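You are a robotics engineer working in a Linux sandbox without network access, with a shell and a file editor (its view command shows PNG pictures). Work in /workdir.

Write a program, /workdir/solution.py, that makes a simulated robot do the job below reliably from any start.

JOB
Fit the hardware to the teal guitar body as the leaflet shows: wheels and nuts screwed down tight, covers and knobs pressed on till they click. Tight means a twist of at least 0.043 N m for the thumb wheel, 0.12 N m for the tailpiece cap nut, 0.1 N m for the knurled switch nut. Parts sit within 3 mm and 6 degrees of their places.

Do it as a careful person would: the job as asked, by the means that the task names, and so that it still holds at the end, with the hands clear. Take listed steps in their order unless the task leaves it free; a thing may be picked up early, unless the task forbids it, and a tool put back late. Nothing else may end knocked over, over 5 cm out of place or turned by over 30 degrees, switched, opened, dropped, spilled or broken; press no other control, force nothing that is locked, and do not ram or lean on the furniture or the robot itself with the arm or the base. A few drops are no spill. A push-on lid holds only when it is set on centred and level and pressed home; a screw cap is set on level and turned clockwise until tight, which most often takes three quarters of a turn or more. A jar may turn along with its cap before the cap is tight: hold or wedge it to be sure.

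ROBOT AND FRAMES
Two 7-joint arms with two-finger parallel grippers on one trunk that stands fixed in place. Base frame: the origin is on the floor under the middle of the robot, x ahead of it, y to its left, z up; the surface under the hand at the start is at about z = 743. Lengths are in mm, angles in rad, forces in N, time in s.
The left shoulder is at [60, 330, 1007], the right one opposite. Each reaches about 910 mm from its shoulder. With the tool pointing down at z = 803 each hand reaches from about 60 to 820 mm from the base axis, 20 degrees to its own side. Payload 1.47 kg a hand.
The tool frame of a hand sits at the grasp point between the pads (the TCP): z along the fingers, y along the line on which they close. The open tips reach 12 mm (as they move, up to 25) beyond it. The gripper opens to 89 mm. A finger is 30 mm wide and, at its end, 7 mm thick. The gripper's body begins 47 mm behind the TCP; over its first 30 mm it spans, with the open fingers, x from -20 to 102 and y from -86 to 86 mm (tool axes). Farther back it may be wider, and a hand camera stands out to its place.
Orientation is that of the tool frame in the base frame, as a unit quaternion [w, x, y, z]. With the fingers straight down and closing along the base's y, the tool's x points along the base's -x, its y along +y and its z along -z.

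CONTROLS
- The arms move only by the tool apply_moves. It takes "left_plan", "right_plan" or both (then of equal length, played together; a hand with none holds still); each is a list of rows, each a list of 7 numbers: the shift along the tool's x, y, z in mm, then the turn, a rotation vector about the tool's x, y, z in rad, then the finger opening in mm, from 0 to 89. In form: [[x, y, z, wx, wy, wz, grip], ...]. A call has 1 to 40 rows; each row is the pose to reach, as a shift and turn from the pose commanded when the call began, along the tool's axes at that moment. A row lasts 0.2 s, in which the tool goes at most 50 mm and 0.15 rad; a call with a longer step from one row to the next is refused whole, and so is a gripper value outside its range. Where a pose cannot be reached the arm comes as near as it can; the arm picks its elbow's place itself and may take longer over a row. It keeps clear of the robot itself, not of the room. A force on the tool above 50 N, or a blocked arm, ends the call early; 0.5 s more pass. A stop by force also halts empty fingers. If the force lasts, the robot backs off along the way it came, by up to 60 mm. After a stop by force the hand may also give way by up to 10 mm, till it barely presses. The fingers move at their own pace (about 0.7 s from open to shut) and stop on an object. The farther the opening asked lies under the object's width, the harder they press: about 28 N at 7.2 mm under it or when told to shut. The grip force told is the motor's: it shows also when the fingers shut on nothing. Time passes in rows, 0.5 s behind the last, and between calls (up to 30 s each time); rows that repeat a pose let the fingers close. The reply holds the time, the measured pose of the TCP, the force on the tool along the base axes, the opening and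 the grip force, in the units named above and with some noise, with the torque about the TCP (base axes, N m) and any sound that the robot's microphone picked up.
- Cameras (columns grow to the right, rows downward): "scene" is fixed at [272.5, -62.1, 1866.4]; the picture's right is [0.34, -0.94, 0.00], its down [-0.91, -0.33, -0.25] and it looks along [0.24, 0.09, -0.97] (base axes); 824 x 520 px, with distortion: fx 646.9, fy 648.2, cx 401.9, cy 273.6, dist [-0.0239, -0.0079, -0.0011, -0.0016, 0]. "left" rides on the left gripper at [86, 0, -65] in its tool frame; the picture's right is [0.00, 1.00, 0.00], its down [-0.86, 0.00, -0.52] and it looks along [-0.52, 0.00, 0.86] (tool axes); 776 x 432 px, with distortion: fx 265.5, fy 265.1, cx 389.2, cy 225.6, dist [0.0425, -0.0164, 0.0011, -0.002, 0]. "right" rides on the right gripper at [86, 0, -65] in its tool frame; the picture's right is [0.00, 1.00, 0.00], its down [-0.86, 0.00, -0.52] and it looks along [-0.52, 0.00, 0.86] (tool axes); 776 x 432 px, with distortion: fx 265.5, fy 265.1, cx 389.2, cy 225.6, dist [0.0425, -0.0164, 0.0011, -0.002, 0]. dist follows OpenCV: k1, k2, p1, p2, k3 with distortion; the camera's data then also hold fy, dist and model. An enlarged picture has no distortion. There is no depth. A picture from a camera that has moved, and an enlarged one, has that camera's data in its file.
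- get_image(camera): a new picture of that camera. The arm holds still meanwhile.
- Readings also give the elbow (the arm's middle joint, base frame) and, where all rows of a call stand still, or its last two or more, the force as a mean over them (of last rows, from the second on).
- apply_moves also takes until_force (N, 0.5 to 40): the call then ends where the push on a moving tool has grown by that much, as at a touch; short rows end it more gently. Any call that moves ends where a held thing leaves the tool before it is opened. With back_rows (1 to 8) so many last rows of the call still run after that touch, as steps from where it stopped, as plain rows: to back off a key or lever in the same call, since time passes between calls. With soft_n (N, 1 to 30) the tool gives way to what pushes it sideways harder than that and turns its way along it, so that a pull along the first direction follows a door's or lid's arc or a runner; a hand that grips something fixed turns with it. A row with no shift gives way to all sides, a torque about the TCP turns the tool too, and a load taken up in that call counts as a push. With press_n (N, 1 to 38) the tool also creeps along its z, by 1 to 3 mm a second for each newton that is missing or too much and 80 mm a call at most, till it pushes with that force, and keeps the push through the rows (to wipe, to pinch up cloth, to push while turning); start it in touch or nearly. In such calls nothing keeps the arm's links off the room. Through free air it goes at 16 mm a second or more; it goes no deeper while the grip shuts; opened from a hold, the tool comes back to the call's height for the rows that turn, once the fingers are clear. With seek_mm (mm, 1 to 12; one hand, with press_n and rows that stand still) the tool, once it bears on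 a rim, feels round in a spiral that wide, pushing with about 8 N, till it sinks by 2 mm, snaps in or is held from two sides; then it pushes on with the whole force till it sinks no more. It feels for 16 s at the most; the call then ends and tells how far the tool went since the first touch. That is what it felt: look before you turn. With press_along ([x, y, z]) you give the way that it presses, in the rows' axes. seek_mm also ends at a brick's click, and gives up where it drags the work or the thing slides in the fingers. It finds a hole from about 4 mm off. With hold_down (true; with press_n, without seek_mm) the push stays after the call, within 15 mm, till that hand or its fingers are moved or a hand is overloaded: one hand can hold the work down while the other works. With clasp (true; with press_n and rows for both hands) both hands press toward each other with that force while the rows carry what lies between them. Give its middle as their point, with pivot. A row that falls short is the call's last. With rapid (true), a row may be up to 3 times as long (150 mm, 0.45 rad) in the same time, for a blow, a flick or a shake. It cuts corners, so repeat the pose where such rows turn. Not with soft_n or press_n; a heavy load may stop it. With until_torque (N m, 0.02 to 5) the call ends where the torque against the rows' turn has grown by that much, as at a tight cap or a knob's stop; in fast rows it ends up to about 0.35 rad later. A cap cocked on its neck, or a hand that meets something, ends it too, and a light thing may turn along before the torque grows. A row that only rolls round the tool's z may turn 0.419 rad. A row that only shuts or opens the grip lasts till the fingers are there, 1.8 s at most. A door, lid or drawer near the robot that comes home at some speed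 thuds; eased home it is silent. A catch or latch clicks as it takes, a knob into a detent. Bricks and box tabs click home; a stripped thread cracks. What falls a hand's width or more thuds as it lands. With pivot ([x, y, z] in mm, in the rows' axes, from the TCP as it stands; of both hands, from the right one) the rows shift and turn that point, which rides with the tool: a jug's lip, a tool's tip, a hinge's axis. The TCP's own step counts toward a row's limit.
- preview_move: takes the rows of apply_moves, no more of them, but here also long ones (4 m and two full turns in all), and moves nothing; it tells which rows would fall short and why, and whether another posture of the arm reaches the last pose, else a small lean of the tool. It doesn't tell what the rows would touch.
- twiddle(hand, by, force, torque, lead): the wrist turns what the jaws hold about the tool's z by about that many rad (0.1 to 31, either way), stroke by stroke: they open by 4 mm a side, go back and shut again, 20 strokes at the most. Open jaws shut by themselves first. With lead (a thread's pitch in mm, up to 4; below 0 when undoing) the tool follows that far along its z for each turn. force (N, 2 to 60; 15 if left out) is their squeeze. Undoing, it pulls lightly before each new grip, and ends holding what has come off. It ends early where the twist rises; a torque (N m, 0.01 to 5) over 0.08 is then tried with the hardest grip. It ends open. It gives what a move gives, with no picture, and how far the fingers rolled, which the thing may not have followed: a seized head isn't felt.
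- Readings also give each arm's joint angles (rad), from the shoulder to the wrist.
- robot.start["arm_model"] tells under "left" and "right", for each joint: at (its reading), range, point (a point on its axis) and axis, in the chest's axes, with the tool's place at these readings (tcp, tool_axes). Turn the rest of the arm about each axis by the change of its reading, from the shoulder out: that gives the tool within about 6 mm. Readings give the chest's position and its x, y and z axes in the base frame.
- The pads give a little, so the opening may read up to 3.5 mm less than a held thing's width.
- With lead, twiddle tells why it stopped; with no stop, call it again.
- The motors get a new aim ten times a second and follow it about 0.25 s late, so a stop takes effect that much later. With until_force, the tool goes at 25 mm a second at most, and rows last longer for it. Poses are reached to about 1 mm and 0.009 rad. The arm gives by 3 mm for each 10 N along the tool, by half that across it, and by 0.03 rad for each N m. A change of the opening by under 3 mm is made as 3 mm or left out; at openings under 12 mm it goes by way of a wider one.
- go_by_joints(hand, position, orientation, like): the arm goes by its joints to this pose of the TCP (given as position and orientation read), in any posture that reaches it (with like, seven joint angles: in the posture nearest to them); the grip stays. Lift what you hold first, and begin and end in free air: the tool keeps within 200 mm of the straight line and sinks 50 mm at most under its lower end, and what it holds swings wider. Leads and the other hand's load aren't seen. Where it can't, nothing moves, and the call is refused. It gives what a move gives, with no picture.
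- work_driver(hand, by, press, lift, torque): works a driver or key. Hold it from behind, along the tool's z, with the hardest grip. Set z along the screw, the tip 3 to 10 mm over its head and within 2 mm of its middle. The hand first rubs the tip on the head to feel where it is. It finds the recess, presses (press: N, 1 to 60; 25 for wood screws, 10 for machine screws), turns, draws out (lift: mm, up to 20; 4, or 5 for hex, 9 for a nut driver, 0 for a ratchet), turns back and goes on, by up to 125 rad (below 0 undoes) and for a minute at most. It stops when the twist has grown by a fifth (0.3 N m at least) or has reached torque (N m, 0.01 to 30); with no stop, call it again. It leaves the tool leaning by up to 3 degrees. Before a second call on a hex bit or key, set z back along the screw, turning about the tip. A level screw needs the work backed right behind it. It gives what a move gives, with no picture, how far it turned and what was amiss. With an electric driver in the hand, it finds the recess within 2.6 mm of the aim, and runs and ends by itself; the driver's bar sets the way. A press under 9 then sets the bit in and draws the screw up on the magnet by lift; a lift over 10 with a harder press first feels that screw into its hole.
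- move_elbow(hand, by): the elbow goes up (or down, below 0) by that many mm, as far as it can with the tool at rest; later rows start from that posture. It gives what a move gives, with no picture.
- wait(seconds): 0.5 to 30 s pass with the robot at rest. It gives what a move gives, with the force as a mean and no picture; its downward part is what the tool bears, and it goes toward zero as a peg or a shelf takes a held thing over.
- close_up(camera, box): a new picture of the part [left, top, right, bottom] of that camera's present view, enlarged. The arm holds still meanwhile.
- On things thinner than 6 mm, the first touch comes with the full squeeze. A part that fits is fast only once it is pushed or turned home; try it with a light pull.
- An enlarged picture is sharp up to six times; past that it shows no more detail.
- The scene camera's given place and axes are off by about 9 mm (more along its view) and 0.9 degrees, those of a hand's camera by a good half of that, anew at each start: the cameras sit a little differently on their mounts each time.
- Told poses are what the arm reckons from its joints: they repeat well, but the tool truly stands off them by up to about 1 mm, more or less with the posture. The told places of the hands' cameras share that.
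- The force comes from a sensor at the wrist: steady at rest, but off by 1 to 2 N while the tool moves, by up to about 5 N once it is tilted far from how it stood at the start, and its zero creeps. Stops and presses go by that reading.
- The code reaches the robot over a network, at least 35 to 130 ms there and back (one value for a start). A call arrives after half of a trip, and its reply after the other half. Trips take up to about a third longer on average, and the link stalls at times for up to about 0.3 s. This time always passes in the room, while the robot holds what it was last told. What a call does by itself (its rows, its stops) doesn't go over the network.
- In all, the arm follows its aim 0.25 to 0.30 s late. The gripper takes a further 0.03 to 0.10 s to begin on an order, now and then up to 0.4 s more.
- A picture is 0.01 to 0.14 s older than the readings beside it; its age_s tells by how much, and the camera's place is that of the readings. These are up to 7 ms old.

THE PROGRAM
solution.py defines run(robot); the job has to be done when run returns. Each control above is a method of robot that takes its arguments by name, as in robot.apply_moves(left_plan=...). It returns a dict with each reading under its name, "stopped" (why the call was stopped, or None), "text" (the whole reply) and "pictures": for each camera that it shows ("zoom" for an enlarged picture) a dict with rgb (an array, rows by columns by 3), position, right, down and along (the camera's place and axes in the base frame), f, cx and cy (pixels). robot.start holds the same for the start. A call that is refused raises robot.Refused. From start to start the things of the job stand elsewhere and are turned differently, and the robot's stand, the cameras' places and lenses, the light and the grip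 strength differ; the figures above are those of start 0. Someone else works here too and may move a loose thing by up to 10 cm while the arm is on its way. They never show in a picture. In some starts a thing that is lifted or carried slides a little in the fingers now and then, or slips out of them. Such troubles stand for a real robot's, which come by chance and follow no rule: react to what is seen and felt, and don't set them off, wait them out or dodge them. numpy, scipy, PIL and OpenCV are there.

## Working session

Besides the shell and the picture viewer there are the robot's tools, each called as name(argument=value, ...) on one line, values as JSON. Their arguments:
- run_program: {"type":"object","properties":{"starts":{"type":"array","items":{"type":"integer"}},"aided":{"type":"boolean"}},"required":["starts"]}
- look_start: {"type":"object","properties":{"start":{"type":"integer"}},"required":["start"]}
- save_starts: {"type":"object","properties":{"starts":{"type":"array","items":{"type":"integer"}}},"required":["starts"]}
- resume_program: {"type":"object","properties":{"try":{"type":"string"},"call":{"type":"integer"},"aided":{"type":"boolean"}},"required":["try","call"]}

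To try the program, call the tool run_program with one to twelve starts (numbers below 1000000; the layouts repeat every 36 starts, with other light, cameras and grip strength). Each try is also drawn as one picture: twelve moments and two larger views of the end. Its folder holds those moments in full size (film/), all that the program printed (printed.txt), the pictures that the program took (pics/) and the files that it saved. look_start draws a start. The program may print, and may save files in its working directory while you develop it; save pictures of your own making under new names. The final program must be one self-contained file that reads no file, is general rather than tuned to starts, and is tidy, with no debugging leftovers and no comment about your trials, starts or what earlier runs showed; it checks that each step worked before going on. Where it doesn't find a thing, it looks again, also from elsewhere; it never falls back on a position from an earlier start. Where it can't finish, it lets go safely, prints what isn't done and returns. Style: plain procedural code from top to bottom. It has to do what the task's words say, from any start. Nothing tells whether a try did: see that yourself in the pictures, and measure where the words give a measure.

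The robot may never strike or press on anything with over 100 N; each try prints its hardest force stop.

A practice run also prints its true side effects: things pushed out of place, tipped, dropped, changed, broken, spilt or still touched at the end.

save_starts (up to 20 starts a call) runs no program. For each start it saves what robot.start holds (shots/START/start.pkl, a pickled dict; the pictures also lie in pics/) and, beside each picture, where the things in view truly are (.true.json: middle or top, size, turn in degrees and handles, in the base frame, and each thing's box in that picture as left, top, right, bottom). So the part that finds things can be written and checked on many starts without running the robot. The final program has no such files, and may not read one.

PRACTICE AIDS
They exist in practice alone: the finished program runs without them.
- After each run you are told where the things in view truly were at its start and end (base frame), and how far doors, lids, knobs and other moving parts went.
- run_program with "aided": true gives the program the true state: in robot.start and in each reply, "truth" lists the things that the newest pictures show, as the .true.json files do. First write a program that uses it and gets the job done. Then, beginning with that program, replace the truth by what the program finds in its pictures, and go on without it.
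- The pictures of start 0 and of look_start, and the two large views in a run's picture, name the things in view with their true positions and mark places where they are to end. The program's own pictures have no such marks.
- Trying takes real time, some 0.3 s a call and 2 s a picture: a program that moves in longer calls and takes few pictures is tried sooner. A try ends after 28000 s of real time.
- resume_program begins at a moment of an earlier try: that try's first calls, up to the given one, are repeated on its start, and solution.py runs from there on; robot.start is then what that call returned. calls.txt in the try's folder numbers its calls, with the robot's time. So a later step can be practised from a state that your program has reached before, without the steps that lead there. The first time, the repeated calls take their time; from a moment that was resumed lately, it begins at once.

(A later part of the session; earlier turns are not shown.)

```bash
cd /workdir && cat p1.py p2.py
```

```text
"""Fit the hardware to the teal guitar body, in the leaflet's order.

Every thing is a small edge model. The hand cameras find it by matching that model, first in a
picture flattened onto the table, then in close-ups. Poses are 4 x 4 matrices; mm, rad, N.
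"""
from itertools import cycle, islice, product
from types import SimpleNamespace as Bag

import cv2
import numpy as np
from numpy.linalg import inv, norm, pinv
from scipy import fft
from scipy.optimize import least_squares, linprog
from scipy.spatial.transform import Rotation

UP = np.array([0.0, 0.0, 1.0])


# ---------------------------------------------------------------- geometry

def unit(v):
    return v / np.maximum(norm(v, axis=-1, keepdims=True), 1e-12)


def wrap(angle):
    return (angle + np.pi) % (2 * np.pi) - np.pi


def frame(place=(0, 0, 0), turn=(0, 0, 0)):
    T = np.eye(4)
    T[:3, :3] = cv2.Rodrigues(np.array(turn, float))[0]
    T[:3, 3] = place
    return T


def level(place, yaw=0.0):
    return frame(place, (0, 0, yaw))


def shifted(T, by):
    return frame(by) @ T


def apply(T, points):
    return np.asarray(points, float) @ T[:3, :3].T + T[:3, 3]


def turn_of(R):
    return Rotation.from_matrix(R[:3, :3]).as_rotvec()


def yaw_of(T):
    return np.arctan2(-T[0, 1], T[1, 1])


def tilt_of(T):
    return np.arccos(min(1.0, abs(T[2, 2])))


def apart(A, B):
    """Distance between two poses, seen from above."""
    return norm(A[:2, 3] - B[:2, 3])


def distance(A, B):
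    """Distance between two poses, with their turn counted at a hand's length."""
    return norm(A[:3, 3] - B[:3, 3]) + 100 * norm(turn_of(inv(A) @ B))


def circle(radius=1.0, corners=32):
    a = np.arange(corners) * 2 * np.pi / corners
    return radius * np.c_[np.cos(a), np.sin(a)]


def oblong(length, width, corner=0.0):
    out = []
    for k, (sx, sy) in enumerate([(1, 1), (-1, 1), (-1, -1), (1, -1)]):
        for a in (k + np.linspace(0, 1, 5 if corner else 1)) * np.pi / 2:
            out.append([sx * (length / 2 - corner) + corner * np.cos(a),
                        sy * (width / 2 - corner) + corner * np.sin(a)])
    return np.array(out)


# ---------------------------------------------------------------- edge models
# A shape has convex solids that hide things, and edge samples: point, direction, the normals of the two
# faces that meet there, whether it is a crease or shows only as a silhouette, and whether it is telling.
# Telling edges border a face that looks upward; those show best, also on bright metal.

def samples(a, b, face1, face2, crease, spacing):
    n = max(1, round(norm(b - a) / spacing))
    telling = max(face1[2], face2[2]) > 0.4
    return [[*(a + (b - a) * (i + 0.5) / n), *unit(b - a), *face1, *face2, crease, telling] for i in range(n)]


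def loft(outline, levels, at=(0, 0), rims=None, spacing=2.0):
    """An outline swept upward through (scale, z) levels; rims lists the levels with a clear edge."""
    rings = [np.c_[outline * scale + at, np.full(len(outline), z)] for scale, z in levels]
    n = len(outline)
    edges, solids, faces = [], [], [np.tile(-UP, (n, 1))]
    for low, high in zip(rings, rings[1:]):
        side = unit(np.cross(np.roll(low, -1, 0) - low, high - low))
        faces.append(side)
        solids.append(np.r_[np.c_[side, (side * low).sum(1)], [[0, 0, 1, high[0, 2]], [0, 0, -1, -low[0, 2]]]])
        for i in range(n):
            edges += samples(low[i], high[i], side[i - 1], side[i], False, spacing)
    faces.append(np.tile(UP, (n, 1)))
    for k in range(len(rings)) if rims is None else rims:
        for i in range(n):
            edges += samples(rings[k][i], rings[k][(i + 1) % n], faces[k][i], faces[k + 1][i], True, spacing)
    return Bag(edges=np.array(edges), solids=solids)


def turned(levels, at=(0, 0), rims=None):
    return loft(circle(corners=32 if levels[0][0] > 5 else 16), levels, at, rims)


def block(length, width, bottom, top, at=(0, 0), corner=0.0, rims=None, spacing=2.0):
    return loft(oblong(length, width, corner), [(1, bottom), (1, top)], at, rims, spacing)


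def mark(outline, z, at=(0, 0), spacing=2.0):
    """A line drawn on a level face, or the mouth of a hole in it."""
    ring = np.c_[outline + at, np.full(len(outline), z)]
    edges = [e for a, b in zip(ring, np.roll(ring, -1, 0)) for e in samples(a, b, UP, UP, True, spacing)]
    return Bag(edges=np.array(edges), solids=[])


def hole(radius, z, at=(0, 0)):
    return mark(circle(radius, 32 if radius > 5 else 16), z, at)


def joined(*shapes):
    return Bag(edges=np.concatenate([s.edges for s in shapes]), solids=[p for s in shapes for p in s.solids])


def carried(shape, T):
    edges = shape.edges.copy()
    edges[:, :12] = (edges[:, :12].reshape(-1, 4, 3) @ T[:3, :3].T).reshape(-1, 12)
    edges[:, :3] += T[:3, 3]
    normals = [s[:, :3] @ T[:3, :3].T for s in shape.solids]
    return Bag(edges=edges, solids=[np.c_[n, s[:, 3] + n @ T[:3, 3]] for n, s in zip(normals, shape.solids)])


def hump(length, width, bottom, top):
    """Half of an oval bar that lies along x."""
    a = np.linspace(0, np.pi, 9)
    section = np.c_[-bottom - (top - bottom) * np.sin(a), width / 2 * np.cos(a)]
    shape = carried(loft(section, [(1, -length / 2), (1, length / 2)]), frame(turn=(0, np.pi / 2, 0)))
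    shape.edges[:, 13] = shape.edges[:, [8, 11]].max(1) > 0.4
    return shape


# ---------------------------------------------------------------- the things of the job
# A part's origin is the middle of its underside, with x along its length.

STRINGS = np.arange(6) - 2.5
KNOB = joined(turned([(12.5, 0), (12.45, 12.4), (10.2, 14.1)], rims=(0, 1)), hole(7.05, 14.1))
PARTS = {
    "thumb wheel": Bag(
        length=19, width=19, height=7, face=7,
        shape=joined(turned([(9.3, 3), (9.3, 7)]), hole(2.2, 7))),
    "saddle bridge": Bag(
        length=88, width=13, height=12, face=8.5,
        shape=joined(block(87.9, 12.8, 0, 8.4), hole(2.67, 8.4, (-37, 0)), hole(2.67, 8.4, (37, 0)),
                     *[loft(oblong(8.9, 6), [(1, 8.4), ((1, 0.15), 12)], (10.35 * k, 0)) for k in STRINGS])),
    "tailpiece": Bag(
        length=102, width=18, height=12, face=4.8,
        shape=joined(block(101.9, 17.9, 0, 4.8), hole(4.75, 4.8, (-41, 0)), hole(4.75, 4.8, (41, 0)), hump(60, 18.4, 4.8, 11.6))),
    "cap nut": Bag(
        length=17, width=17, height=15, face=13,
        shape=turned([(8.4, 0), (8.5, 13)])),
    "switch ring": Bag(
        length=33, width=33, height=1.7, face=1.7,
        shape=joined(turned([(16.55, 0), (16.55, 1.7)], rims=(1,)), hole(6.38, 1.7))),
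    "switch nut": Bag(
        length=19.5, width=19.5, height=6.1, face=6.1,
        shape=joined(turned([(9.55, 0), (9.55, 6.1)], rims=(1,)), hole(6.3, 6.1))),
    "pickup": Bag(
        length=85, width=35, height=23, face=21.5,
        shape=joined(Bag(edges=np.zeros((0, 14)), solids=block(84, 34, 0, 8).solids),
                     block(80.1, 29, 19.7, 20.7, rims=(1,)), *[hole(2.35, 23, (10 * k, 0)) for k in STRINGS])),
    "cover": Bag(
        length=86, width=35.2, height=14, face=14,
        shape=joined(block(86, 35.2, 0, 14, corner=5), *[hole(2.44, 14, (10 * k, 0)) for k in STRINGS])),
    "gold knob": Bag(length=25, width=25, height=14.1, face=13.3, shape=KNOB),
    "black knob": Bag(length=25, width=25, height=14.1, face=13.3, shape=KNOB),
}

KINDS = list(PARTS)

# The body's origin is the middle of the bridge cavity's mouth, with y toward the tail.
BODY_HEIGHT = 45.4
OUTLINE = np.array([
    (0, 231), (-45, 229), (-89, 220), (-120, 201), (-140, 178), (-153, 150), (-160, 112), (-157, 80),
    (-145, 52), (-127, 25), (-108, -3), (-100, -30), (-104, -58), (-118, -92), (-126, -125), (-120, -148),
    (-104, -161), (-88, -158), (-75, -139), (-60, -129), (-45, -133), (-39, -150), (-37, -172), (-28, -185),
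    (0, -188), (28, -185), (37, -172), (41, -153), (52, -147), (68, -152), (77, -172), (84, -193),
    (98, -197), (115, -191), (126, -170), (130, -143), (125, -112), (106, -63), (103, -40), (115, -7),
    (130, 15), (146, 42), (156, 68), (160, 100), (158, 126), (150, 158), (131, 188), (100, 208), (67, 222)], float)
POSTS = [(-37, 53), (37, 53)]
STUDS = [(-41, 105), (41, 105)]
POTS = [(-72, 186), (-107, 148), (-118, 99), (-105, 50)]
CAVITIES = [(0, 0), (0, -90)]
CAVITY, CAVITY_DEPTH = (85.9, 35.6), 10
SWITCH = (82, -94)
CLEARINGS = [(45, 172), (100, 115), (0, 170), (95, 40)]  # bare stretches of the top, where a part can be laid aside
FITTINGS = {
    **{at: turned([(2, 0), (2, 6.7), (1.7, 6.9), (1.7, 17.8), (0.7, 19)], at, (0, 2, 3, 4)) for at in POSTS},
    **{at: joined(turned([(7.2, 0), (7.2, 1.6), (6.4, 2.3)], at, (1,)),
                  turned([(4, 2.3), (4, 13.2), (3, 16)], at, (2,))) for at in STUDS},
    **{at: joined(loft(circle(corners=6), [(6.8, 0), (6.8, 1.25), (6.13, 2.3)], at, (1,)),
                  turned([(3, 2.3), (3, 10.3), (1.87, 11.6)], at, (1,))) for at in POTS},
    **{at: mark(oblong(*CAVITY), 0, at) for at in CAVITIES},
    SWITCH: joined(turned([(6, 0), (6, 6.8), (4.5, 8.5)], SWITCH, (1, 2)),
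                   turned([(2, 8.5), (2, 14), (3.5, 24), (3.5, 28.4), (1.5, 30)], SWITCH, (3,))),
}
NECK_POCKET = mark(oblong(54, 45), 0, (0, -153.5))

# Grips: the width between the pads, and how low and how high above the underside the finger tips may be.
GRIPS = {
    "thumb wheel": Bag(width=18.6, low=1.2, high=4.4),
    "saddle bridge": Bag(width=12.8, low=1.5, high=5),
    "tailpiece": Bag(width=17.9, low=1, high=2.8),
    "cap nut": Bag(width=16.9, low=4, high=8.5),
    "switch ring": Bag(width=33.1, low=-2.2, high=0.8),
    "switch nut": Bag(width=19.1, low=0.8, high=3.4),
    "pickup": Bag(width=29, low=14, high=16.5),
    "cover": Bag(width=35.2, low=4.5, high=9.5),
    "gold knob": Bag(width=25, low=4, high=8.5),
    "black knob": Bag(width=25, low=4, high=8.5),
}


# A small part that has fallen may lie on its side or on its head. Each such way to lie is a kind of its own.
OVERTURNED = frame(turn=(np.pi, 0, 0))
TUMBLERS = {  # their whole shape, and the radius of the hole in their underside
    "thumb wheel": (joined(PARTS["thumb wheel"].shape, turned([(4.5, 0), (4.5, 3)], rims=(0,))), 2.2),
    "cap nut": (turned([(8.5, 0), (8.5, 10), (8.5, 13)]), 4.4),
    "switch nut": (turned([(9.55, 0), (9.55, 6.1)]), 6.3),
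    "gold knob": (KNOB, 3.2),
    "black knob": (KNOB, 3.2),
}


def add_way_to_lie(kind, on):
    """On its side, a part has its top toward +x."""
    part, (shape, bore) = PARTS[kind], TUMBLERS[kind]
    if on == "head":
        length, height, face = part.width, part.height, part.height - 3 * (kind == "thumb wheel")
        rest = shifted(OVERTURNED, part.height * UP)
    else:
        length, height, face = part.height, part.width, part.width / 2
        rest = frame((-part.height / 2, 0, part.width / 2), (0, np.pi / 2, 0))
    shape = carried(joined(shape, carried(hole(bore, 0), OVERTURNED)), rest)
    shape.edges[:, 13] = shape.edges[:, [8, 11]].max(1) > 0.4 if on == "head" else shape.edges[:, 2] > 2
    PARTS[f"{kind} on its {on}"] = Bag(length=length, width=part.width, height=height, face=face, shape=shape,
                                       upright=kind, rest=rest)
    low, high = (face - 10, max(face - 5, face / 2)) if on == "head" else (face - 8, face - 2)
    GRIPS[f"{kind} on its {on}"] = Bag(width=GRIPS[kind].width, low=max(0.5, low), high=high)


for name in KINDS:
    PARTS[name].upright, PARTS[name].rest = name, np.eye(4)
for name, way in product(TUMBLERS, ("side", "head")):
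    add_way_to_lie(name, way)


def steps(kind, places, entry, taken, home, thread=None, clicks=False):
    """Heights of the part's underside: where it meets its seat, under which the seat has taken it, and at home."""
    return [Bag(kind=kind, at=at, entry=entry, taken=taken, home=home, thread=thread, clicks=clicks) for at in places]


# A thread's floor is the least height above the body at which the finger tips begin a turn.
STEPS = [
    *steps("thumb wheel", POSTS, 19, 6, 0.4, thread=Bag(lead=0.7, turns=5, torque=0.11, floor=2.3)),
    *steps("saddle bridge", [(0, 53)], 19, 10, 7.7),
    *steps("tailpiece", [(0, 105)], 16, 4.5, 2.5),
    *steps("cap nut", STUDS, 16, 16.8, 7.2, thread=Bag(lead=1.25, turns=7, torque=0.18, floor=16.6)),
    *steps("switch ring", [SWITCH], 30, 6.5, 0.2),
    *steps("switch nut", [SWITCH], 30, 9.5, 1.7, thread=Bag(lead=1, turns=6, torque=0.16, floor=3.6)),
    *steps("pickup", CAVITIES, 0, -7.5, -9.6),
    *steps("cover", CAVITIES, 13, 7, 0.3, clicks=True),
    *[step for kind, at in zip(("black knob", "gold knob") * 2, POTS) for step in steps(kind, [at], 11.6, 6, 2.3, clicks=True)],
]

MAT = Bag(length=343, width=469, height=3, shape=mark(oblong(343, 469), 3, spacing=8))
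BOARD = Bag(length=118, width=98, height=8, shape=mark(oblong(118, 98), 8, spacing=3))
PEGS = [(x, y) for x in (-42, -4.3, 4.3, 42) for y in (-26.3, 26.3)]
LEAFLET = Bag(width=423, height=301, lean=0.51)


# ---------------------------------------------------------------- the gripper

def tip_reach(opening):
    """How far the finger tips reach beyond the TCP; they swing on 55 mm links."""
    return np.sqrt(55 ** 2 - (opening / 2 - 8.935) ** 2) - 30.04


def gripper_boxes(opening):
    """Boxes (x0, x1, y0, y1, z0, z1) in the tool frame: both fingers first, then hand, camera and wrist."""
    y, tip = opening / 2, tip_reach(opening)
    finger = [(-12.5, 12.5, y, y + 7, tip - 43, tip), (-16, 16, y, y + 7, tip - 43, tip - 2.5),
              (-8, 8, y, y + 13, tip - 43, tip - 9), (-10, 10, y, y + 24, tip - 58, tip - 40),
              (-12, 12, y, y + 42, tip - 100, tip - 56)]
    mirrored = [(x0, x1, -y1, -y0, z0, z1) for x0, x1, y0, y1, z0, z1 in finger]
    return finger + mirrored + [(-26, 26, -48, 48, -120, -47), (-52, -26, -20, 20, -120, -63),
                                (26, 106, -18, 18, -100, -47), (-55, 55, -55, 55, -270, -120)]


def finger_solids(tool, opening):
    """The fingers, a little fat, as they hide things from their hand's camera."""
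    boxes = [block(x1 - x0 + 1, y1 - y0 + 0.6, z0, z1 + 0.5, ((x0 + x1) / 2, (y0 + y1) / 2), spacing=99)
             for x0, x1, y0, y1, z0, z1 in gripper_boxes(opening)[:10]]
    return carried(joined(*boxes), tool).solids


# ---------------------------------------------------------------- pictures

def view_of(picture):
    """A picture made ready for matching."""
    rgb, f = picture["rgb"], picture["f"]
    if "dist" in picture:
        K = np.array([[f, 0, picture["cx"]], [0, picture["fy"], picture["cy"]], [0, 0, 1]])
        square = K.copy()
        square[1, 1] = f
        rgb = cv2.undistort(rgb, K, np.array(picture["dist"]), None, square)
    told = frame(picture["position"], turn_of(np.c_[picture["right"], picture["down"], picture["along"]]))
    tones = cv2.GaussianBlur(np.sqrt(rgb.astype(np.float32) + 8), (0, 0), 1.0 if f > 400 else 0.7)
    return Bag(rgb=rgb, tones=tones, told=told, camera=told, f=f, blockers=[],
               centre=np.array([picture["cx"], picture["cy"]]), size=np.array(rgb.shape[1::-1]))


def project(view, points):
    q = apply(inv(view.camera), points)
    return q[..., :2] / np.maximum(q[..., 2:], 1.0) * view.f + view.centre


def in_picture(view, pixels, border=5):
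    return ((pixels > border) & (pixels < view.size - border)).all(-1)


def sample(image, pixels):
    pixels = np.clip(pixels, -9999, 9999).astype(np.float32)
    return cv2.remap(image, pixels[..., 0], pixels[..., 1], cv2.INTER_LINEAR, borderMode=cv2.BORDER_REPLICATE)


def hidden(points, eye, solids):
    out = np.zeros(len(points), bool)
    for planes in solids:
        gap = planes[:, 3] - 0.05 - points @ planes[:, :3].T
        rate = (eye - points) @ planes[:, :3].T
        t = gap / np.where(abs(rate) < 1e-9, 1e-9, rate)
        out |= np.where(rate < 0, t, 0).max(1) < np.where(rate >= 0, t, 1).min(1).clip(max=1)
    return out


def unblocked(view):
    """Which pixels the fingers leave free."""
    u, v = np.meshgrid(*(np.arange(2, n, 4) for n in view.size))
    rays = np.stack([u - view.centre[0], v - view.centre[1], np.full(u.shape, view.f)], -1) * 200 / view.f
    blocked = hidden(apply(view.camera, rays.reshape(-1, 3)), view.camera[:3, 3], view.blockers).reshape(u.shape)
    return cv2.resize(cv2.dilate(blocked.astype(np.uint8), np.ones((5, 5))), tuple(view.size)) == 0


def facing_edges(view, shape, T):
    """The edge samples of a shape at T that it turns to the camera, in the shape's own frame."""
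    edges, eye = shape.edges, apply(inv(T), view.camera[:3, 3])
    ray = unit(eye - edges[:, :3])
    front1, front2 = (ray * edges[:, 6:9]).sum(1), (ray * edges[:, 9:12]).sum(1)
    edges = edges[np.where(edges[:, 12] > 0, np.maximum(front1, front2) > 0.15, front1 * front2 < 0)]
    return edges[~hidden(edges[:, :3], eye, shape.solids)]


def seen_edges(view, shape, T):
    """Those of the facing edges that lie in the picture and behind nothing."""
    edges = facing_edges(view, shape, T)
    edges = edges[in_picture(view, project(view, apply(T, edges[:, :3])))]
    return edges[~hidden(apply(T, edges[:, :3]), view.camera[:3, 3], view.blockers)]


def telling(edges):
    return edges[edges[:, 13] > 0]


def outline_in(view, edges, T):
    """Pixels and picture normals of edge samples."""
    pixels = project(view, apply(T, edges[:, :3]))
    along = unit(project(view, apply(T, edges[:, :3] + 0.1 * edges[:, 3:6])) - pixels)
    return pixels, along[:, ::-1] * [1, -1]


def nearest_edges(view, pixels, normals, reach):
    """For each pixel: how far along its normal the likeliest picture edge lies, and a weight for it."""
    steps = np.arange(-reach - 1, reach + 1.01, 0.5)
    line = pixels[:, None] + steps[None, :, None] * normals[:, None]
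    sideways = normals[:, None, ::-1] * [1, -1]
    profile = sum(sample(view.tones, line + k * sideways) for k in (-1.5, 0, 1.5)) / 3
    slope, steps = norm(profile[:, 2:] - profile[:, :-2], axis=2), steps[1:-1]
    middle = slope[:, 1:-1]
    peak = (middle >= slope[:, :-2]) & (middle > slope[:, 2:])
    k = np.argmax(peak * np.sqrt(middle) * np.exp(-0.7 * (steps[1:-1] / reach) ** 2), 1) + 1
    i = np.arange(len(pixels))
    a, b, c = slope[i, k - 1], slope[i, k], slope[i, k + 1]
    offset = steps[k] + np.clip(0.25 * (a - c) / np.minimum(a - 2 * b + c, -1e-6), -0.5, 0.5)
    return offset, np.clip((b * peak[i, k - 1] - 0.1) / 0.25, 0, 1)


def edge_field(tones, blur):
    """Edge direction as a doubled angle (so dark-to-light equals light-to-dark), of length 1 where clear."""
    gx, gy = cv2.Scharr(tones, -1, 1, 0, scale=1 / 32), cv2.Scharr(tones, -1, 0, 1, scale=1 / 32)
    xx, yy, xy = (cv2.GaussianBlur((a * b).sum(2), (0, 0), blur) for a, b in ((gx, gx), (gy, gy), (gx, gy)))
    return ((xx - yy + 2j * xy) / (xx + yy + 0.05 / blur)).astype(np.complex64)


# ---------------------------------------------------------------- matching

def flattened(view, z, box, cell):
    """The picture laid onto the plane at z (rows along x, columns along y), and where it is valid."""
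    x, y = np.meshgrid(np.arange(box[0], box[1], cell), np.arange(box[2], box[3], cell), indexing="ij")
    points = np.stack([x, y, np.full(x.shape, z)], -1)
    pixels = project(view, points)
    coarse = points[::4, ::4]
    blocked = hidden(coarse.reshape(-1, 3), view.camera[:3, 3], view.blockers).reshape(coarse.shape[:2])
    blocked = cv2.resize(cv2.dilate(blocked.astype(np.uint8), np.ones((3, 3))), x.shape[::-1])
    return Bag(view=view, z=z, origin=points[0, 0, :2], cell=cell, pixels=pixels,
               valid=in_picture(view, pixels, 3) & (blocked == 0))


def spectrum_of(flat):
    if not hasattr(flat, "spectrum"):
        field = edge_field(sample(flat.view.tones, flat.pixels), 0.8) * flat.valid
        flat.spectrum = fft.fft2(field, [fft.next_fast_len(n + 40) for n in field.shape])
    return flat.spectrum


def cast(view, shape, T, face):
    """The telling edges that a shape at T turns to the camera, cast from there onto the level of face."""
    edges, eye = telling(facing_edges(view, shape, T)), apply(inv(T), view.camera[:3, 3])
    a, b = (eye + (p - eye) * (eye[2] - face) / (eye[2] - p[:, 2:]) for p in (edges[:, :3], edges[:, :3] + edges[:, 3:6]))
    return np.c_[a, unit(b - a)]


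def candidates(flat, shape, face, yaws, count, least, around=None):
    """Poses at which the shape's telling edges, lying face above the plane, match best.

    A shape without a flat top is matched as it would look if it lay around that place.
    """
    spectrum, eye = spectrum_of(flat), flat.view.camera[:3, 3]
    grow = (eye[2] - flat.z) / (eye[2] - flat.z - face)
    edges = telling(shape.edges[(shape.edges[:, 12] > 0) & (abs(shape.edges[:, 2] - face) < 2)])
    rows, columns = flat.valid.shape
    best, best_yaw = np.zeros((rows, columns), np.float32), np.zeros((rows, columns))
    for yaw in yaws:
        if around is not None:
            edges = cast(flat.view, shape, level((*around, flat.z), yaw), face)
        spin = np.exp(1j * yaw)
        at = (edges[:, 0] + 1j * edges[:, 1]) * spin * grow / flat.cell
        kernel = np.zeros(spectrum.shape, np.complex64)
        np.add.at(kernel, (np.rint(at.real).astype(int) % kernel.shape[0], np.rint(at.imag).astype(int) % kernel.shape[1]),
                  np.conj((edges[:, 3] + 1j * edges[:, 4]) * spin) ** 2 / len(edges))
        score = fft.ifft2(spectrum * np.conj(fft.fft2(kernel))).real[:rows, :columns]
        best_yaw[score > best] = yaw
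        best = np.maximum(best, score)
    window = 2 * round(6 / flat.cell) + 1
    peaks = np.argwhere((best > least) & (best == cv2.dilate(best, np.ones((window, window)))))
    found = []
    for i, j in sorted(peaks, key=lambda p: -best[p[0], p[1]])[:count]:
        place = eye[:2] + (flat.origin + flat.cell * np.array([i, j]) - eye[:2]) / grow
        found.append((float(best[i, j]), level((*place, flat.z), best_yaw[i, j])))
    return found


def best_of(view, shape, poses, blur):
    """The pose, of many alike, at which the shape's telling edges match the picture best."""
    middle = poses[len(poses) // 2]
    edges = telling(seen_edges(view, shape, middle))
    if len(edges) < 8:
        return middle
    edges = edges[::1 + len(edges) // 150]
    normals = outline_in(view, edges, middle)[1]
    field = edge_field(view.tones, blur)
    pixels = project(view, edges[:, :3] @ poses[:, :3, :3].transpose(0, 2, 1) + poses[:, None, :3, 3])
    inside = in_picture(view, pixels)
    pixels = np.where(inside[..., None], pixels, 0).round().astype(int)
    match = (field[pixels[..., 1], pixels[..., 0]] * (normals[:, 0] - 1j * normals[:, 1]) ** 2).real
    return poses[np.argmax((match * inside).sum(1))]


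def equations(view, edges, T, reach):
    """Picture misfit of the edges, its weights, and its derivatives by T's and the camera's own small motions."""
    pixels, normals = outline_in(view, edges, T)
    offset, weight = nearest_edges(view, pixels, normals, reach)
    to_camera = inv(view.camera) @ T
    q = apply(to_camera, edges[:, :3])
    by_point = np.c_[normals, -(normals * q[:, :2]).sum(1) / q[:, 2]] * view.f / q[:, 2:]
    by_shift = by_point @ to_camera[:3, :3]
    return offset, weight, np.c_[by_shift, np.cross(edges[:, :3], by_shift), -by_point, -np.cross(q, by_point)]


def fit(views, shape, T, slack, reaches, expected=None, mount_slack=None):
    """Settle T on the edges of the views, searching them within each of reaches (mm) in turn.

    slack (mm and rad, in the shape's axes) tells how far T may well lie from expected. With mount_slack the
    camera's mount is settled too, and the views' cameras are corrected.
    """
    expected = T if expected is None else expected
    stiffness = 1 / np.r_[slack, [1e-6] * 6 if mount_slack is None else mount_slack] ** 2
    for k, reach in enumerate(reaches):
        if k % 3 == 0:
            shown = [seen_edges(view, shape, T) for view in views]
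        rows, spreads = [], []
        for view, edges in zip(views, shown):
            if len(edges):
                pixels = max(2.5, reach * view.f / np.median(apply(inv(view.camera) @ T, edges[:, :3])[:, 2]))
                rows.append(equations(view, edges, T, pixels))
                spreads.append(np.full(len(edges), max(0.7, pixels / 5)))
        if not rows:
            break
        offset, weight, slopes = (np.concatenate(column) for column in zip(*rows))
        spread = np.concatenate(spreads)
        strays = [inv(expected) @ T, inv(views[0].told) @ views[0].camera]
        stray = np.concatenate([np.r_[S[:3, 3], turn_of(S)] for S in strays])
        if mount_slack is None:
            stray[6:] = 0
        step = np.zeros(12)
        for width in (4, 3, 2, 1.5, 1, 1, 1):
            w = weight / (1 + ((offset - slopes @ step) / (spread * width)) ** 2) / 2.5 ** 2
            step = np.linalg.solve(slopes.T @ (slopes * w[:, None]) + np.diag(stiffness),
                                   slopes.T @ (w * offset) - stiffness * stray)
        T = T @ frame(step[:3], step[3:6])
        if mount_slack is not None:
            for view in views:
                view.camera = view.camera @ frame(step[6:9], step[9:])
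    return T


def agreement(view, shape, T, within=0.25):
    """The share of the shape's telling edges in view that lie within so many mm of picture edges, and their number.

    Edges that run lengthwise and crosswise count alike, so that a mere line does not pass for a bar.
    """
    edges = telling(seen_edges(view, shape, T))
    if len(edges) < 8:
        return 0.0, 0
    pixels, normals = outline_in(view, edges, T)
    tolerance = max(1.0, within * view.f / norm(view.camera[:3, 3] - T[:3, 3]))
    offset, weight = nearest_edges(view, pixels, normals, 1.5 * tolerance + 1)
    met, lengthwise = weight * (abs(offset) < tolerance), abs(edges[:, 3]) > abs(edges[:, 4])
    shares = [(met[group].sum() + 3 * met.mean()) / (group.sum() + 3) for group in (lengthwise, ~lengthwise)]
    return float(np.sqrt(shares[0] * shares[1])), len(edges)


def colour_at(view, T, points):
    pixels = project(view, apply(T, points))
    return np.median(sample(view.rgb, pixels[None])[0], axis=0).astype(float)
```

```bash
cd /workdir && cat p3.py
```

```text
# ---------------------------------------------------------------- the robot

S = Bag()  # all that is known so far; run() fills it
HANDS = ("left", "right")
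SHOULDER = {"left": np.array([60.0, 330, 1007]), "right": np.array([60.0, -330, 1007])}
JOINT_SIGNS = {"left": np.array([-1, 1, -1, 1, -1, 1, -1]), "right": np.ones(7)}
FINGERS_DOWN = frame(turn=(0, np.pi, 0))
MOUNT_SLACK = np.array([5, 5, 5, 0.01, 0.01, 0.01])


class Setback(Exception):
    """A step did not work; its text says why."""


class NoWay(Setback):
    """The hand cannot get there, and stays clear of everything."""


class Stuck(Exception):
    """The job cannot go on; its text says why."""


def call(control, **arguments):
    try:
        reply = getattr(S.robot, control)(**arguments)
    except S.robot.Refused as why:
        S.aimed = dict(S.tool)
        raise Setback(f"the robot refused: {why}") from why
    if "left_position" in reply:
        S.readings = reply
        S.tool = {hand: tool_in(reply, hand) for hand in HANDS}
    S.clicks += any(line.startswith("heard") and ("snap" in line or "click" in line) for line in reply["text"].split("\n"))
    return reply


def tool_in(reply, hand):
    w, x, y, z = reply[hand + "_orientation"]
    return frame(reply[hand + "_position"], Rotation.from_quat([x, y, z, w]).as_rotvec())


def width(hand):
    return S.readings[hand + "_grip_width"]


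def force_on(hand):
    return np.array(S.readings[hand + "_wrist_force"])


def joint_angles(hand):
    return np.array(S.readings[hand + "_joint angles"])


def pointing_down(place, heading, pitch=0.0, roll=0.0):
    """A tool pose. The camera looks along heading; a positive pitch swings the fingers toward the camera's side."""
    return level(place, heading) @ FINGERS_DOWN @ frame(turn=(0, pitch, 0)) @ frame(turn=(roll, 0, 0))


def bearing(hand, T):
    return np.arctan2(*(T[:2, 3] - SHOULDER[hand][:2])[::-1])


def wrist_angle(hand, T):
    """The last joint's angle at T with the elbow up. It cannot pass half a turn."""
    return wrap(bearing(hand, T) - yaw_of(T) - np.pi)


def within_reach(hand, T, spare=15):
    """Whether the arm is long enough for T, and need not reach across close in front of the trunk."""
    to_wrist = T[:3, 3] - 247 * T[:3, 2] - SHOULDER[hand]
    axial, across = to_wrist @ T[:3, 2], -np.sign(SHOULDER[hand][1]) * np.arctan2(to_wrist[1], to_wrist[0])
    return 100 < np.hypot(axial, norm(to_wrist - axial * T[:3, 2]) - 76) < 649 - spare and across < 1.3 - spare / 200


def spin_to(hand, start, goal):
    """The hand's turn about the vertical from where it is to the goal, the way round that the wrist allows."""
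    wrist = joint_angles(hand)[6] * JOINT_SIGNS[hand][6]
    spin = wrist + wrap(wrist_angle(hand, start) - wrist) - wrist_angle(hand, goal)
    return spin + wrap(bearing(hand, goal) - bearing(hand, start))


def between(A, B, step, spin=None):
    """Poses from A to B in rows of at most step mm, turning about the vertical by spin."""
    spin = wrap(yaw_of(B) - yaw_of(A)) if spin is None else spin
    rest = turn_of(inv(A) @ frame(turn=-spin * UP) @ B)
    n = int(max(1, np.ceil(norm(B[:3, 3] - A[:3, 3]) / step), np.ceil((abs(spin) + norm(rest)) / 0.135)))
    poses = []
    for share in np.arange(1, n + 1) / n:
        poses.append(frame(turn=share * spin * UP) @ A @ frame(turn=share * rest))
        poses[-1][:3, 3] = A[:3, 3] + share * (B[:3, 3] - A[:3, 3])
    return poses


def play(hand, poses, **options):
    """Take the tool through the poses. Returns the last reply; it ends at the first stop.

    Rows count from the pose last commanded, which the robot does not tell: S.aimed keeps track of it.
    """
    origin = S.aimed[hand]
    for first in range(0, len(poses), 40):
        steps = [inv(origin) @ T for T in poses[first:first + 40]]
        rows = [[*map(float, T[:3, 3]), *map(float, turn_of(T)), float(S.opening[hand])] for T in steps]
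        reply = call("apply_moves", **{hand + "_plan": rows}, **options)
        if reply["stopped"]:
            break
        origin = origin @ steps[-1]
    miss = inv(origin) @ S.tool[hand]
    if options and (reply["stopped"] or "press_n" in options):
        way = unit(steps[-1][:3, 3] if reply["stopped"] else np.array(options.get("press_along", UP)))
        S.aimed[hand] = origin @ frame(way * (way @ miss[:3, 3]))
    elif reply["stopped"] or norm(miss[:3, 3]) > 4 or norm(turn_of(miss)) > 0.04:
        S.aimed[hand] = S.tool[hand]
    else:
        share = 0 if options else 0.3 if norm(origin[:3, 3] - S.aimed[hand][:3, 3]) < 60 else 0.7
        S.aimed[hand] = origin @ frame(share * miss[:3, 3], share * turn_of(miss))
    return reply


def move(hand, goal, step=40, rest=0, **options):
    start = S.aimed[hand]
    return play(hand, between(start, goal, step, spin_to(hand, start, goal)) + [goal] * rest, **options)


def rise(hand, by, step=8):
    return move(hand, shifted(S.aimed[hand], by * UP), step)


def pause(hand, rows=2):
    aimed = S.aimed[hand]
    if not play(hand, [aimed] * rows)["stopped"]:
        S.aimed[hand] = aimed


def settle_on(hand, goal, within=0.8):
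    """Bring the tool to rest at the goal, a short way off. The arm skips tiny steps, so it hops to mend a miss."""
    poses = between(S.aimed[hand], goal, 12, spin_to(hand, S.aimed[hand], goal))
    for _ in range(4):
        if play(hand, poses + [goal])["stopped"]:
            raise Setback(f"the {hand} hand was stopped: {S.readings['stopped']}")
        miss = inv(goal) @ S.tool[hand]
        if norm(miss[:2, 3]) < within and norm(turn_of(miss)) < 0.012:
            return
        poses = between(S.aimed[hand], shifted(goal, 2 * UP), 12) + [goal]
    if norm(miss[:3, 3]) > 3 or norm(turn_of(miss)) > 0.04:
        raise Setback(f"the {hand} hand does not get where it should")


def set_opening(hand, opening):
    if opening != S.opening[hand]:
        S.opening[hand] = opening
        pause(hand, 1)


def lower(hand, by, force=3.0, step=2):
    """Go straight down, but stop at a touch. Tells whether there was one."""
    return move(hand, shifted(S.aimed[hand], -by * UP), step, until_force=force)["stopped"] is not None


def look(hand, points=None):
    """A picture from the hand's camera: all of its view, or a close-up that holds the points."""
    if points is None:
        picture = call("get_image", camera=hand)["pictures"][hand]
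    else:
        lens = S.lens[hand]
        lens.camera = S.tool[hand] @ S.mount[hand]
        pixels = project(lens, points)
        low, high = pixels.min(0).clip(0, lens.size), pixels.max(0).clip(0, lens.size)
        half = lens.size / 2 * np.clip(((high - low + 6) / lens.size).max(), 1 / 6, 1)
        middle = np.clip((low + high) / 2, half, lens.size - half)
        picture = call("close_up", camera=hand, box=[int(k) for k in (*(middle - half), *(middle + half))])["pictures"]["zoom"]
    return hand_view(hand, picture, S.tool[hand], width(hand))


def hand_view(hand, picture, tool, opening):
    """The camera's pose is taken from the tool's, so that what is seen and what is read agree."""
    view = view_of(picture)
    view.tool, view.blockers = tool, finger_solids(tool, opening)
    view.told = view.camera = tool @ S.mount[hand]
    return view


def corners_of(kind, T, margin):
    """Points that a close-up of the part should hold."""
    part = PARTS[kind]
    outline = footprint(kind, margin)
    return apply(T, np.concatenate([np.c_[outline, np.full(len(outline), z)] for z in (0, part.height)]))


def is_round(kind):
    return PARTS[kind].length == PARTS[kind].width


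def footprint(kind, margin=0.0):
    part = PARTS[kind]
    if is_round(kind):
        return circle(part.width / 2 + margin, 16)
    return oblong(part.length + 2 * margin, part.width + 2 * margin)


def underside(kind, margin=0.0):
    """Points round the rim of a part's underside, and along its middle or round its hub."""
    outline, shares = footprint(kind, margin), [0] if is_round(kind) else np.arange(12) / 12
    rim = np.array([a + (b - a) * share for a, b in zip(outline, np.roll(outline, 1, 0)) for share in shares])
    if kind == "thumb wheel":
        return np.r_[np.c_[rim, np.full(len(rim), 3)], np.c_[rim / 2, np.zeros(len(rim))]]
    return np.c_[np.r_[rim, rim * (1, 0)], np.zeros(2 * len(rim))]


# ---------------------------------------------------------------- what stands in the way

MAP_ORIGIN, MAP_SIZE = np.array([100, -650]), np.array([1000, 1450])  # one cell per mm


def table_z():
    return S.body[2, 3] - BODY_HEIGHT


def cells(points):
    return np.clip(np.rint(points[..., :2] - MAP_ORIGIN), 0, MAP_SIZE - 1).astype(np.int32)


def raise_map(heights, T, outline, top):
    ring = cells(apply(T, np.c_[outline, np.zeros(len(outline))]))
    low, high = ring.min(0), ring.max(0) + 1
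    patch = heights[low[0]:high[0], low[1]:high[1]]
    inside = cv2.fillPoly(np.zeros(patch.shape, np.uint8), [np.ascontiguousarray((ring - low)[:, ::-1])], 1)
    patch[inside > 0] = np.maximum(patch[inside > 0], top)


def ground_map():
    """Heights of what a part can lie on: table, mat, peg board and body."""
    heights = np.full(MAP_SIZE, table_z(), np.float32)
    for T, thing in ((S.mat, MAT), (S.board, BOARD)):
        if T is not None:
            raise_map(heights, T, oblong(thing.length, thing.width), table_z() + thing.height)
    floor = heights.copy()
    raise_map(heights, S.body, OUTLINE, S.body[2, 3])
    for at in CAVITIES:
        raise_map(floor, S.body, oblong(*CAVITY) + at, S.body[2, 3] - CAVITY_DEPTH)
    return np.where(floor > table_z() + 20, floor, heights)


def obstacle_map(without=None, with_loose=True):
    """Heights of everything that is known, but for one part or all loose ones."""
    if S.body is None:
        return np.full(MAP_SIZE, 850, np.float32)
    heights = ground_map()
    for at, fitting in FITTINGS.items():
        if fitting.solids:
            raise_map(heights, S.body, circle(7.2) + at, S.body[2, 3] + 2.5)
            raise_map(heights, S.body, circle(6 if at == SWITCH else 4) + at, S.body[2, 3] + fitting.edges[:, 2].max() + 1)
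    for at in PEGS if S.board is not None else []:
        raise_map(heights, S.board, circle(3) + at, table_z() + BOARD.height + 5)
    for part in S.fitted + (S.loose if with_loose else []):
        if part is not without:
            T = pose_of(part)
            top = corners_of(part.kind, T, 0)[:, 2].max()
            if part.kind == "tailpiece":
                raise_map(heights, T, oblong(61, 18), top)
                top -= 7
            raise_map(heights, T, footprint(part.kind), top)
    if S.leaflet is not None:
        depth = LEAFLET.height * np.sin(LEAFLET.lean)
        for x in np.arange(0, depth, 5):
            strip = oblong(depth + 60 - x, LEAFLET.width + 16) + ((depth + 60 + x) / 2 - 8, 0)
            raise_map(heights, S.leaflet, strip, table_z() + (x + 5) / np.tan(LEAFLET.lean))
    heights[:, cells(np.array([0, S.wall - 8]))[1]:] = 2000
    return heights


def pose_of(part):
    return part.pose if part.on_body is None else S.body @ part.on_body


def widened(heights, margin):
    return cv2.dilate(heights, cv2.getStructuringElement(cv2.MORPH_ELLIPSE, (2 * margin + 1,) * 2))


def gripper_points(opening):
    """Points spread over the undersides of the gripper's boxes, and up the wrist."""
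    points = []
    for x0, x1, y0, y1, z0, z1 in gripper_boxes(opening):
        step = 3.5 if z1 > 0 else 9
        xs, ys = (np.linspace(a, b, 2 + int((b - a) / step)) for a, b in ((x0, x1), (y0, y1)))
        points += [(x, y, z1) for x in xs for y in ys] + [(x, y, z0) for x in (x0, x1) for y in (y0, y1)]
    return np.array(points)


def headroom(heights, T, points):
    """How far the points, carried by T, could sink before they meet something."""
    points = apply(T, points)
    at = cells(points)
    return float((points[:, 2] - heights[at[:, 0], at[:, 1]]).min())


def carried_points(hand, opening):
    """Points over the gripper and what it holds."""
    points = [gripper_points(width(hand))]
    if S.held[hand] is None:
        return np.concatenate(points + [gripper_points(opening)])
    kind = S.held[hand].kind
    return np.concatenate(points + [apply(S.in_hand[hand], underside(kind)), corners_of(kind, S.in_hand[hand], 0)])


# ---------------------------------------------------------------- ways for the arm

def arm_at(hand, angles):
    """The joints' places and axes, and the tool's pose, at these joint angles."""
    model, T = S.arm_model[hand], S.chest
    places, axes = [], []
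    for point, axis, angle in zip(np.array(model["point"]), np.array(model["axis"]), angles - model["at"]):
        places.append(apply(T, point))
        axes.append(T[:3, :3] @ axis)
        T = T @ frame(point, axis * angle) @ frame(-point)
    return np.array(places), np.array(axes), T @ frame(model["tcp"], turn_of(np.transpose(model["tool_axes"])))


def wall_gap(places, axes):
    """How far the housings of elbow and wrist stand off the wall."""
    return S.wall - max(places[3, 1] + 75 * abs(axes[3, 1]) + 55, places[5, 1] + 60 * abs(axes[5, 1]) + 45)


UNDER_WRIST = np.c_[np.concatenate([circle(radius, 16) for radius in (20, 45, 70, 95)]), np.full(64, -62)]


def rehearse(hand, poses, heights):
    """The least gap to the wall as the arm follows the poses, and its last joint angles; None if it cannot."""
    angles = joint_angles(hand)
    low, high = np.transpose(S.arm_model[hand]["range"]) + [[0.15], [-0.15]]
    low[4], high[4], low[5] = -2.3, 2.3, 0.12  # beyond these the wrist flips over
    low, high = np.minimum(low, angles - 0.03), np.maximum(high, angles + 0.03)
    gaps = []
    for goal in poses:
        if not within_reach(hand, goal, spare=4):
            return None
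        for _ in range(2):
            places, axes, T = arm_at(hand, angles)
            miss = np.r_[goal[:3, 3] - T[:3, 3], turn_of(goal @ inv(T))]
            angles = angles + pinv(np.c_[np.cross(axes, T[:3, 3] - places), axes].T) @ miss
        if (angles < low).any() or (angles > high).any():
            return None
        if tilt_of(goal) > 0.4 and headroom(heights, frame(places[5]), UNDER_WRIST) < 0:
            return None
        gaps.append(wall_gap(places, axes))
    return min(gaps), angles


# Each schedule lists stops: the place (start, halfway, goal) and the share of the hand's turn made by then.
SCHEDULES = ([(1, 0.5)], [(0, 1), (1, 1)], [(1, 0), (1, 1)], [(1, 0), (2, 0)])


def clear_heights(path, heights, points, slope):
    """For each pose of a path, a height that clears everything there; they change by slope mm a row at most."""
    needed = [max(T[2, 3] + 10 - headroom(heights, T, points) for T in [A] + between(A, B, 12))
              for A, B in zip(path, path[1:])]
    needed = np.maximum([needed[0]] + needed, needed + [needed[-1]])
    rows = np.arange(len(path))
    return (needed - slope * abs(rows[:, None] - rows)).max(1)


def way_to(hand, goal, heights, points, below):
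    """Poses that rise clear of everything, cross to above the goal and come down on it; or None.

    A part is carried slowly and low, so that it comes to no harm if it falls.
    """
    start, laden = S.aimed[hand], S.held[hand] is not None
    spin = spin_to(hand, start, goal)
    rest = turn_of(inv(start) @ frame(turn=-spin * UP) @ goal)
    middle = (start[:3, 3] + goal[:3, 3]) / 2
    least_gap = min(15, wall_gap(*arm_at(hand, joint_angles(hand))[:2]) - 3)
    ways = []
    for detour in (0, 70, 140):
        places = [start[:3, 3], middle + detour * unit(np.r_[500, SHOULDER[hand][1] / 2, middle[2]] - middle), goal[:3, 3]]
        for schedule in SCHEDULES:
            stops = [(0, 0), *schedule, (2, 1)]
            poses = [frame(turn=share * spin * UP) @ start @ frame(turn=share * rest) for _, share in stops]
            poses = [shifted(T, places[k] - T[:3, 3]) for T, (k, _) in zip(poses, stops)]
            legs = zip(poses, poses[1:], np.diff([share for _, share in stops]) * spin)
            path = [start] + [T for A, B, turn in legs for T in between(A, B, 22 if laden else 45, turn)]
            zs = np.maximum(clear_heights(path, heights, points, 22 if laden else 0), min(start[2, 3], goal[2, 3]))
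            path = [shifted(T, (z - T[2, 3] if laden else max(0, z - T[2, 3])) * UP) for T, z in zip(path, zs)]
            ascent = between(start, path[0], 20) if abs(path[0][2, 3] - start[2, 3]) > 1 else []
            descent = between(path[-1], goal, 20) if abs(path[-1][2, 3] - goal[2, 3]) > 1 else []
            outcome = rehearse(hand, ascent + path[1:] + descent + [shifted(goal, -below * UP)], heights) if zs.max() < 1300 else None
            if outcome is not None and outcome[0] > least_gap:
                cost = max(zs.max(), min(start[2, 3], goal[2, 3]) + 40) + 2 * len(path) + 3 * max(0, 35 - outcome[0])
                ways.append((cost + 60 * abs(outcome[1][2]), ascent, path[1:] + descent))
        if ways and min(len(ascent) for _, ascent, _ in ways) < 7:
            break
    return min(ways, key=lambda way: way[0])[1:] if ways else None


def travel(hand, goals, opening=None, below=0):
    """Go to the first of the goals to which there is a way, with room to go on that far below. Tells which it is."""
    opening = S.opening[hand] if opening is None else opening
    heights, points = widened(obstacle_map(), 10), carried_points(hand, opening)
    if S.held[hand] is not None:
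        heights = np.maximum(heights, table_z() + 14)  # in case a part lies where none is known
    ways = ((k, way_to(hand, goal, heights, points, below)) for k, goal in enumerate(goals))
    for k, (ascent, onward) in islice(((k, way) for k, way in ways if way is not None), 2):
        path = [ascent[-1] if ascent else S.aimed[hand]] + onward
        if opening != S.opening[hand] and ascent:
            play(hand, ascent)
            ascent = []
        S.opening[hand] = opening
        reply = play(hand, ascent + onward + [goals[k]] * 2)
        if reply["stopped"]:
            raise Setback(f"the {hand} hand was stopped on its way: {reply['stopped']}")
        if distance(S.tool[hand], goals[k]) < 9:
            return k
        back = path[np.argmin([distance(S.tool[hand], T) for T in path])::-1]  # it fell short: back the way it came
        play(hand, between(S.aimed[hand], back[0], 20) + back[1:])
    raise NoWay(f"the {hand} hand has no free way")


def any_heading(hand, place, pitch=0.0):
    """Tool poses at a place, the one with the wrist in the middle of its range first."""
    ahead = bearing(hand, frame(place)) + np.pi
    return [pointing_down(place, ahead + turn, pitch) for turn in (0, 0.8, 1.6, -0.8)]


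def is_twisted(hand, drift=1.0):
    """Whether the arm is in a posture from which straight moves may not bring it back."""
    angles = joint_angles(hand)
    return abs(angles[2]) > drift or abs(angles[4]) > 2.4 or angles[5] < 0.05 or not within_reach(hand, S.tool[hand], 3)


def swing_elbow(hand, swing):
    """The elbow drifts round as the hand turns here and there. Bring it back over the shoulder, or that far beside."""
    goals = any_heading(hand, (490, SHOULDER[hand][1] / 2, 1020))
    if is_twisted(hand, 1.4):
        rise(hand, max(0, 1020 - S.aimed[hand][2, 3]), step=20)
    else:
        travel(hand, goals)
    x, y, z, w = Rotation.from_matrix(goals[0][:3, :3]).as_quat()
    call("go_by_joints", hand=hand, position=goals[0][:3, 3].tolist(), orientation=[w, x, y, z],
         like=[0.37 - swing, -0.06, swing, 1.95, 0, 1.25, 0])
    S.aimed[hand] = S.tool[hand]


def park(hand):
    """Put the hand out of the other's way, high above its own side of the table."""
    place = np.array([430, SHOULDER[hand][1], 1270])
    if norm(S.tool[hand][:3, 3] - place) > 20:
        if is_twisted(hand):
            swing_elbow(hand, 0)
        travel(hand, any_heading(hand, place))


def other(hand):
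    return "left" if hand == "right" else "right"


def use(hand):
    park(other(hand))
    S.body = S.body_by.get(hand, S.body)
    if is_twisted(hand, 0.6) and S.held[hand] is None:
        swing_elbow(hand, 0)
```

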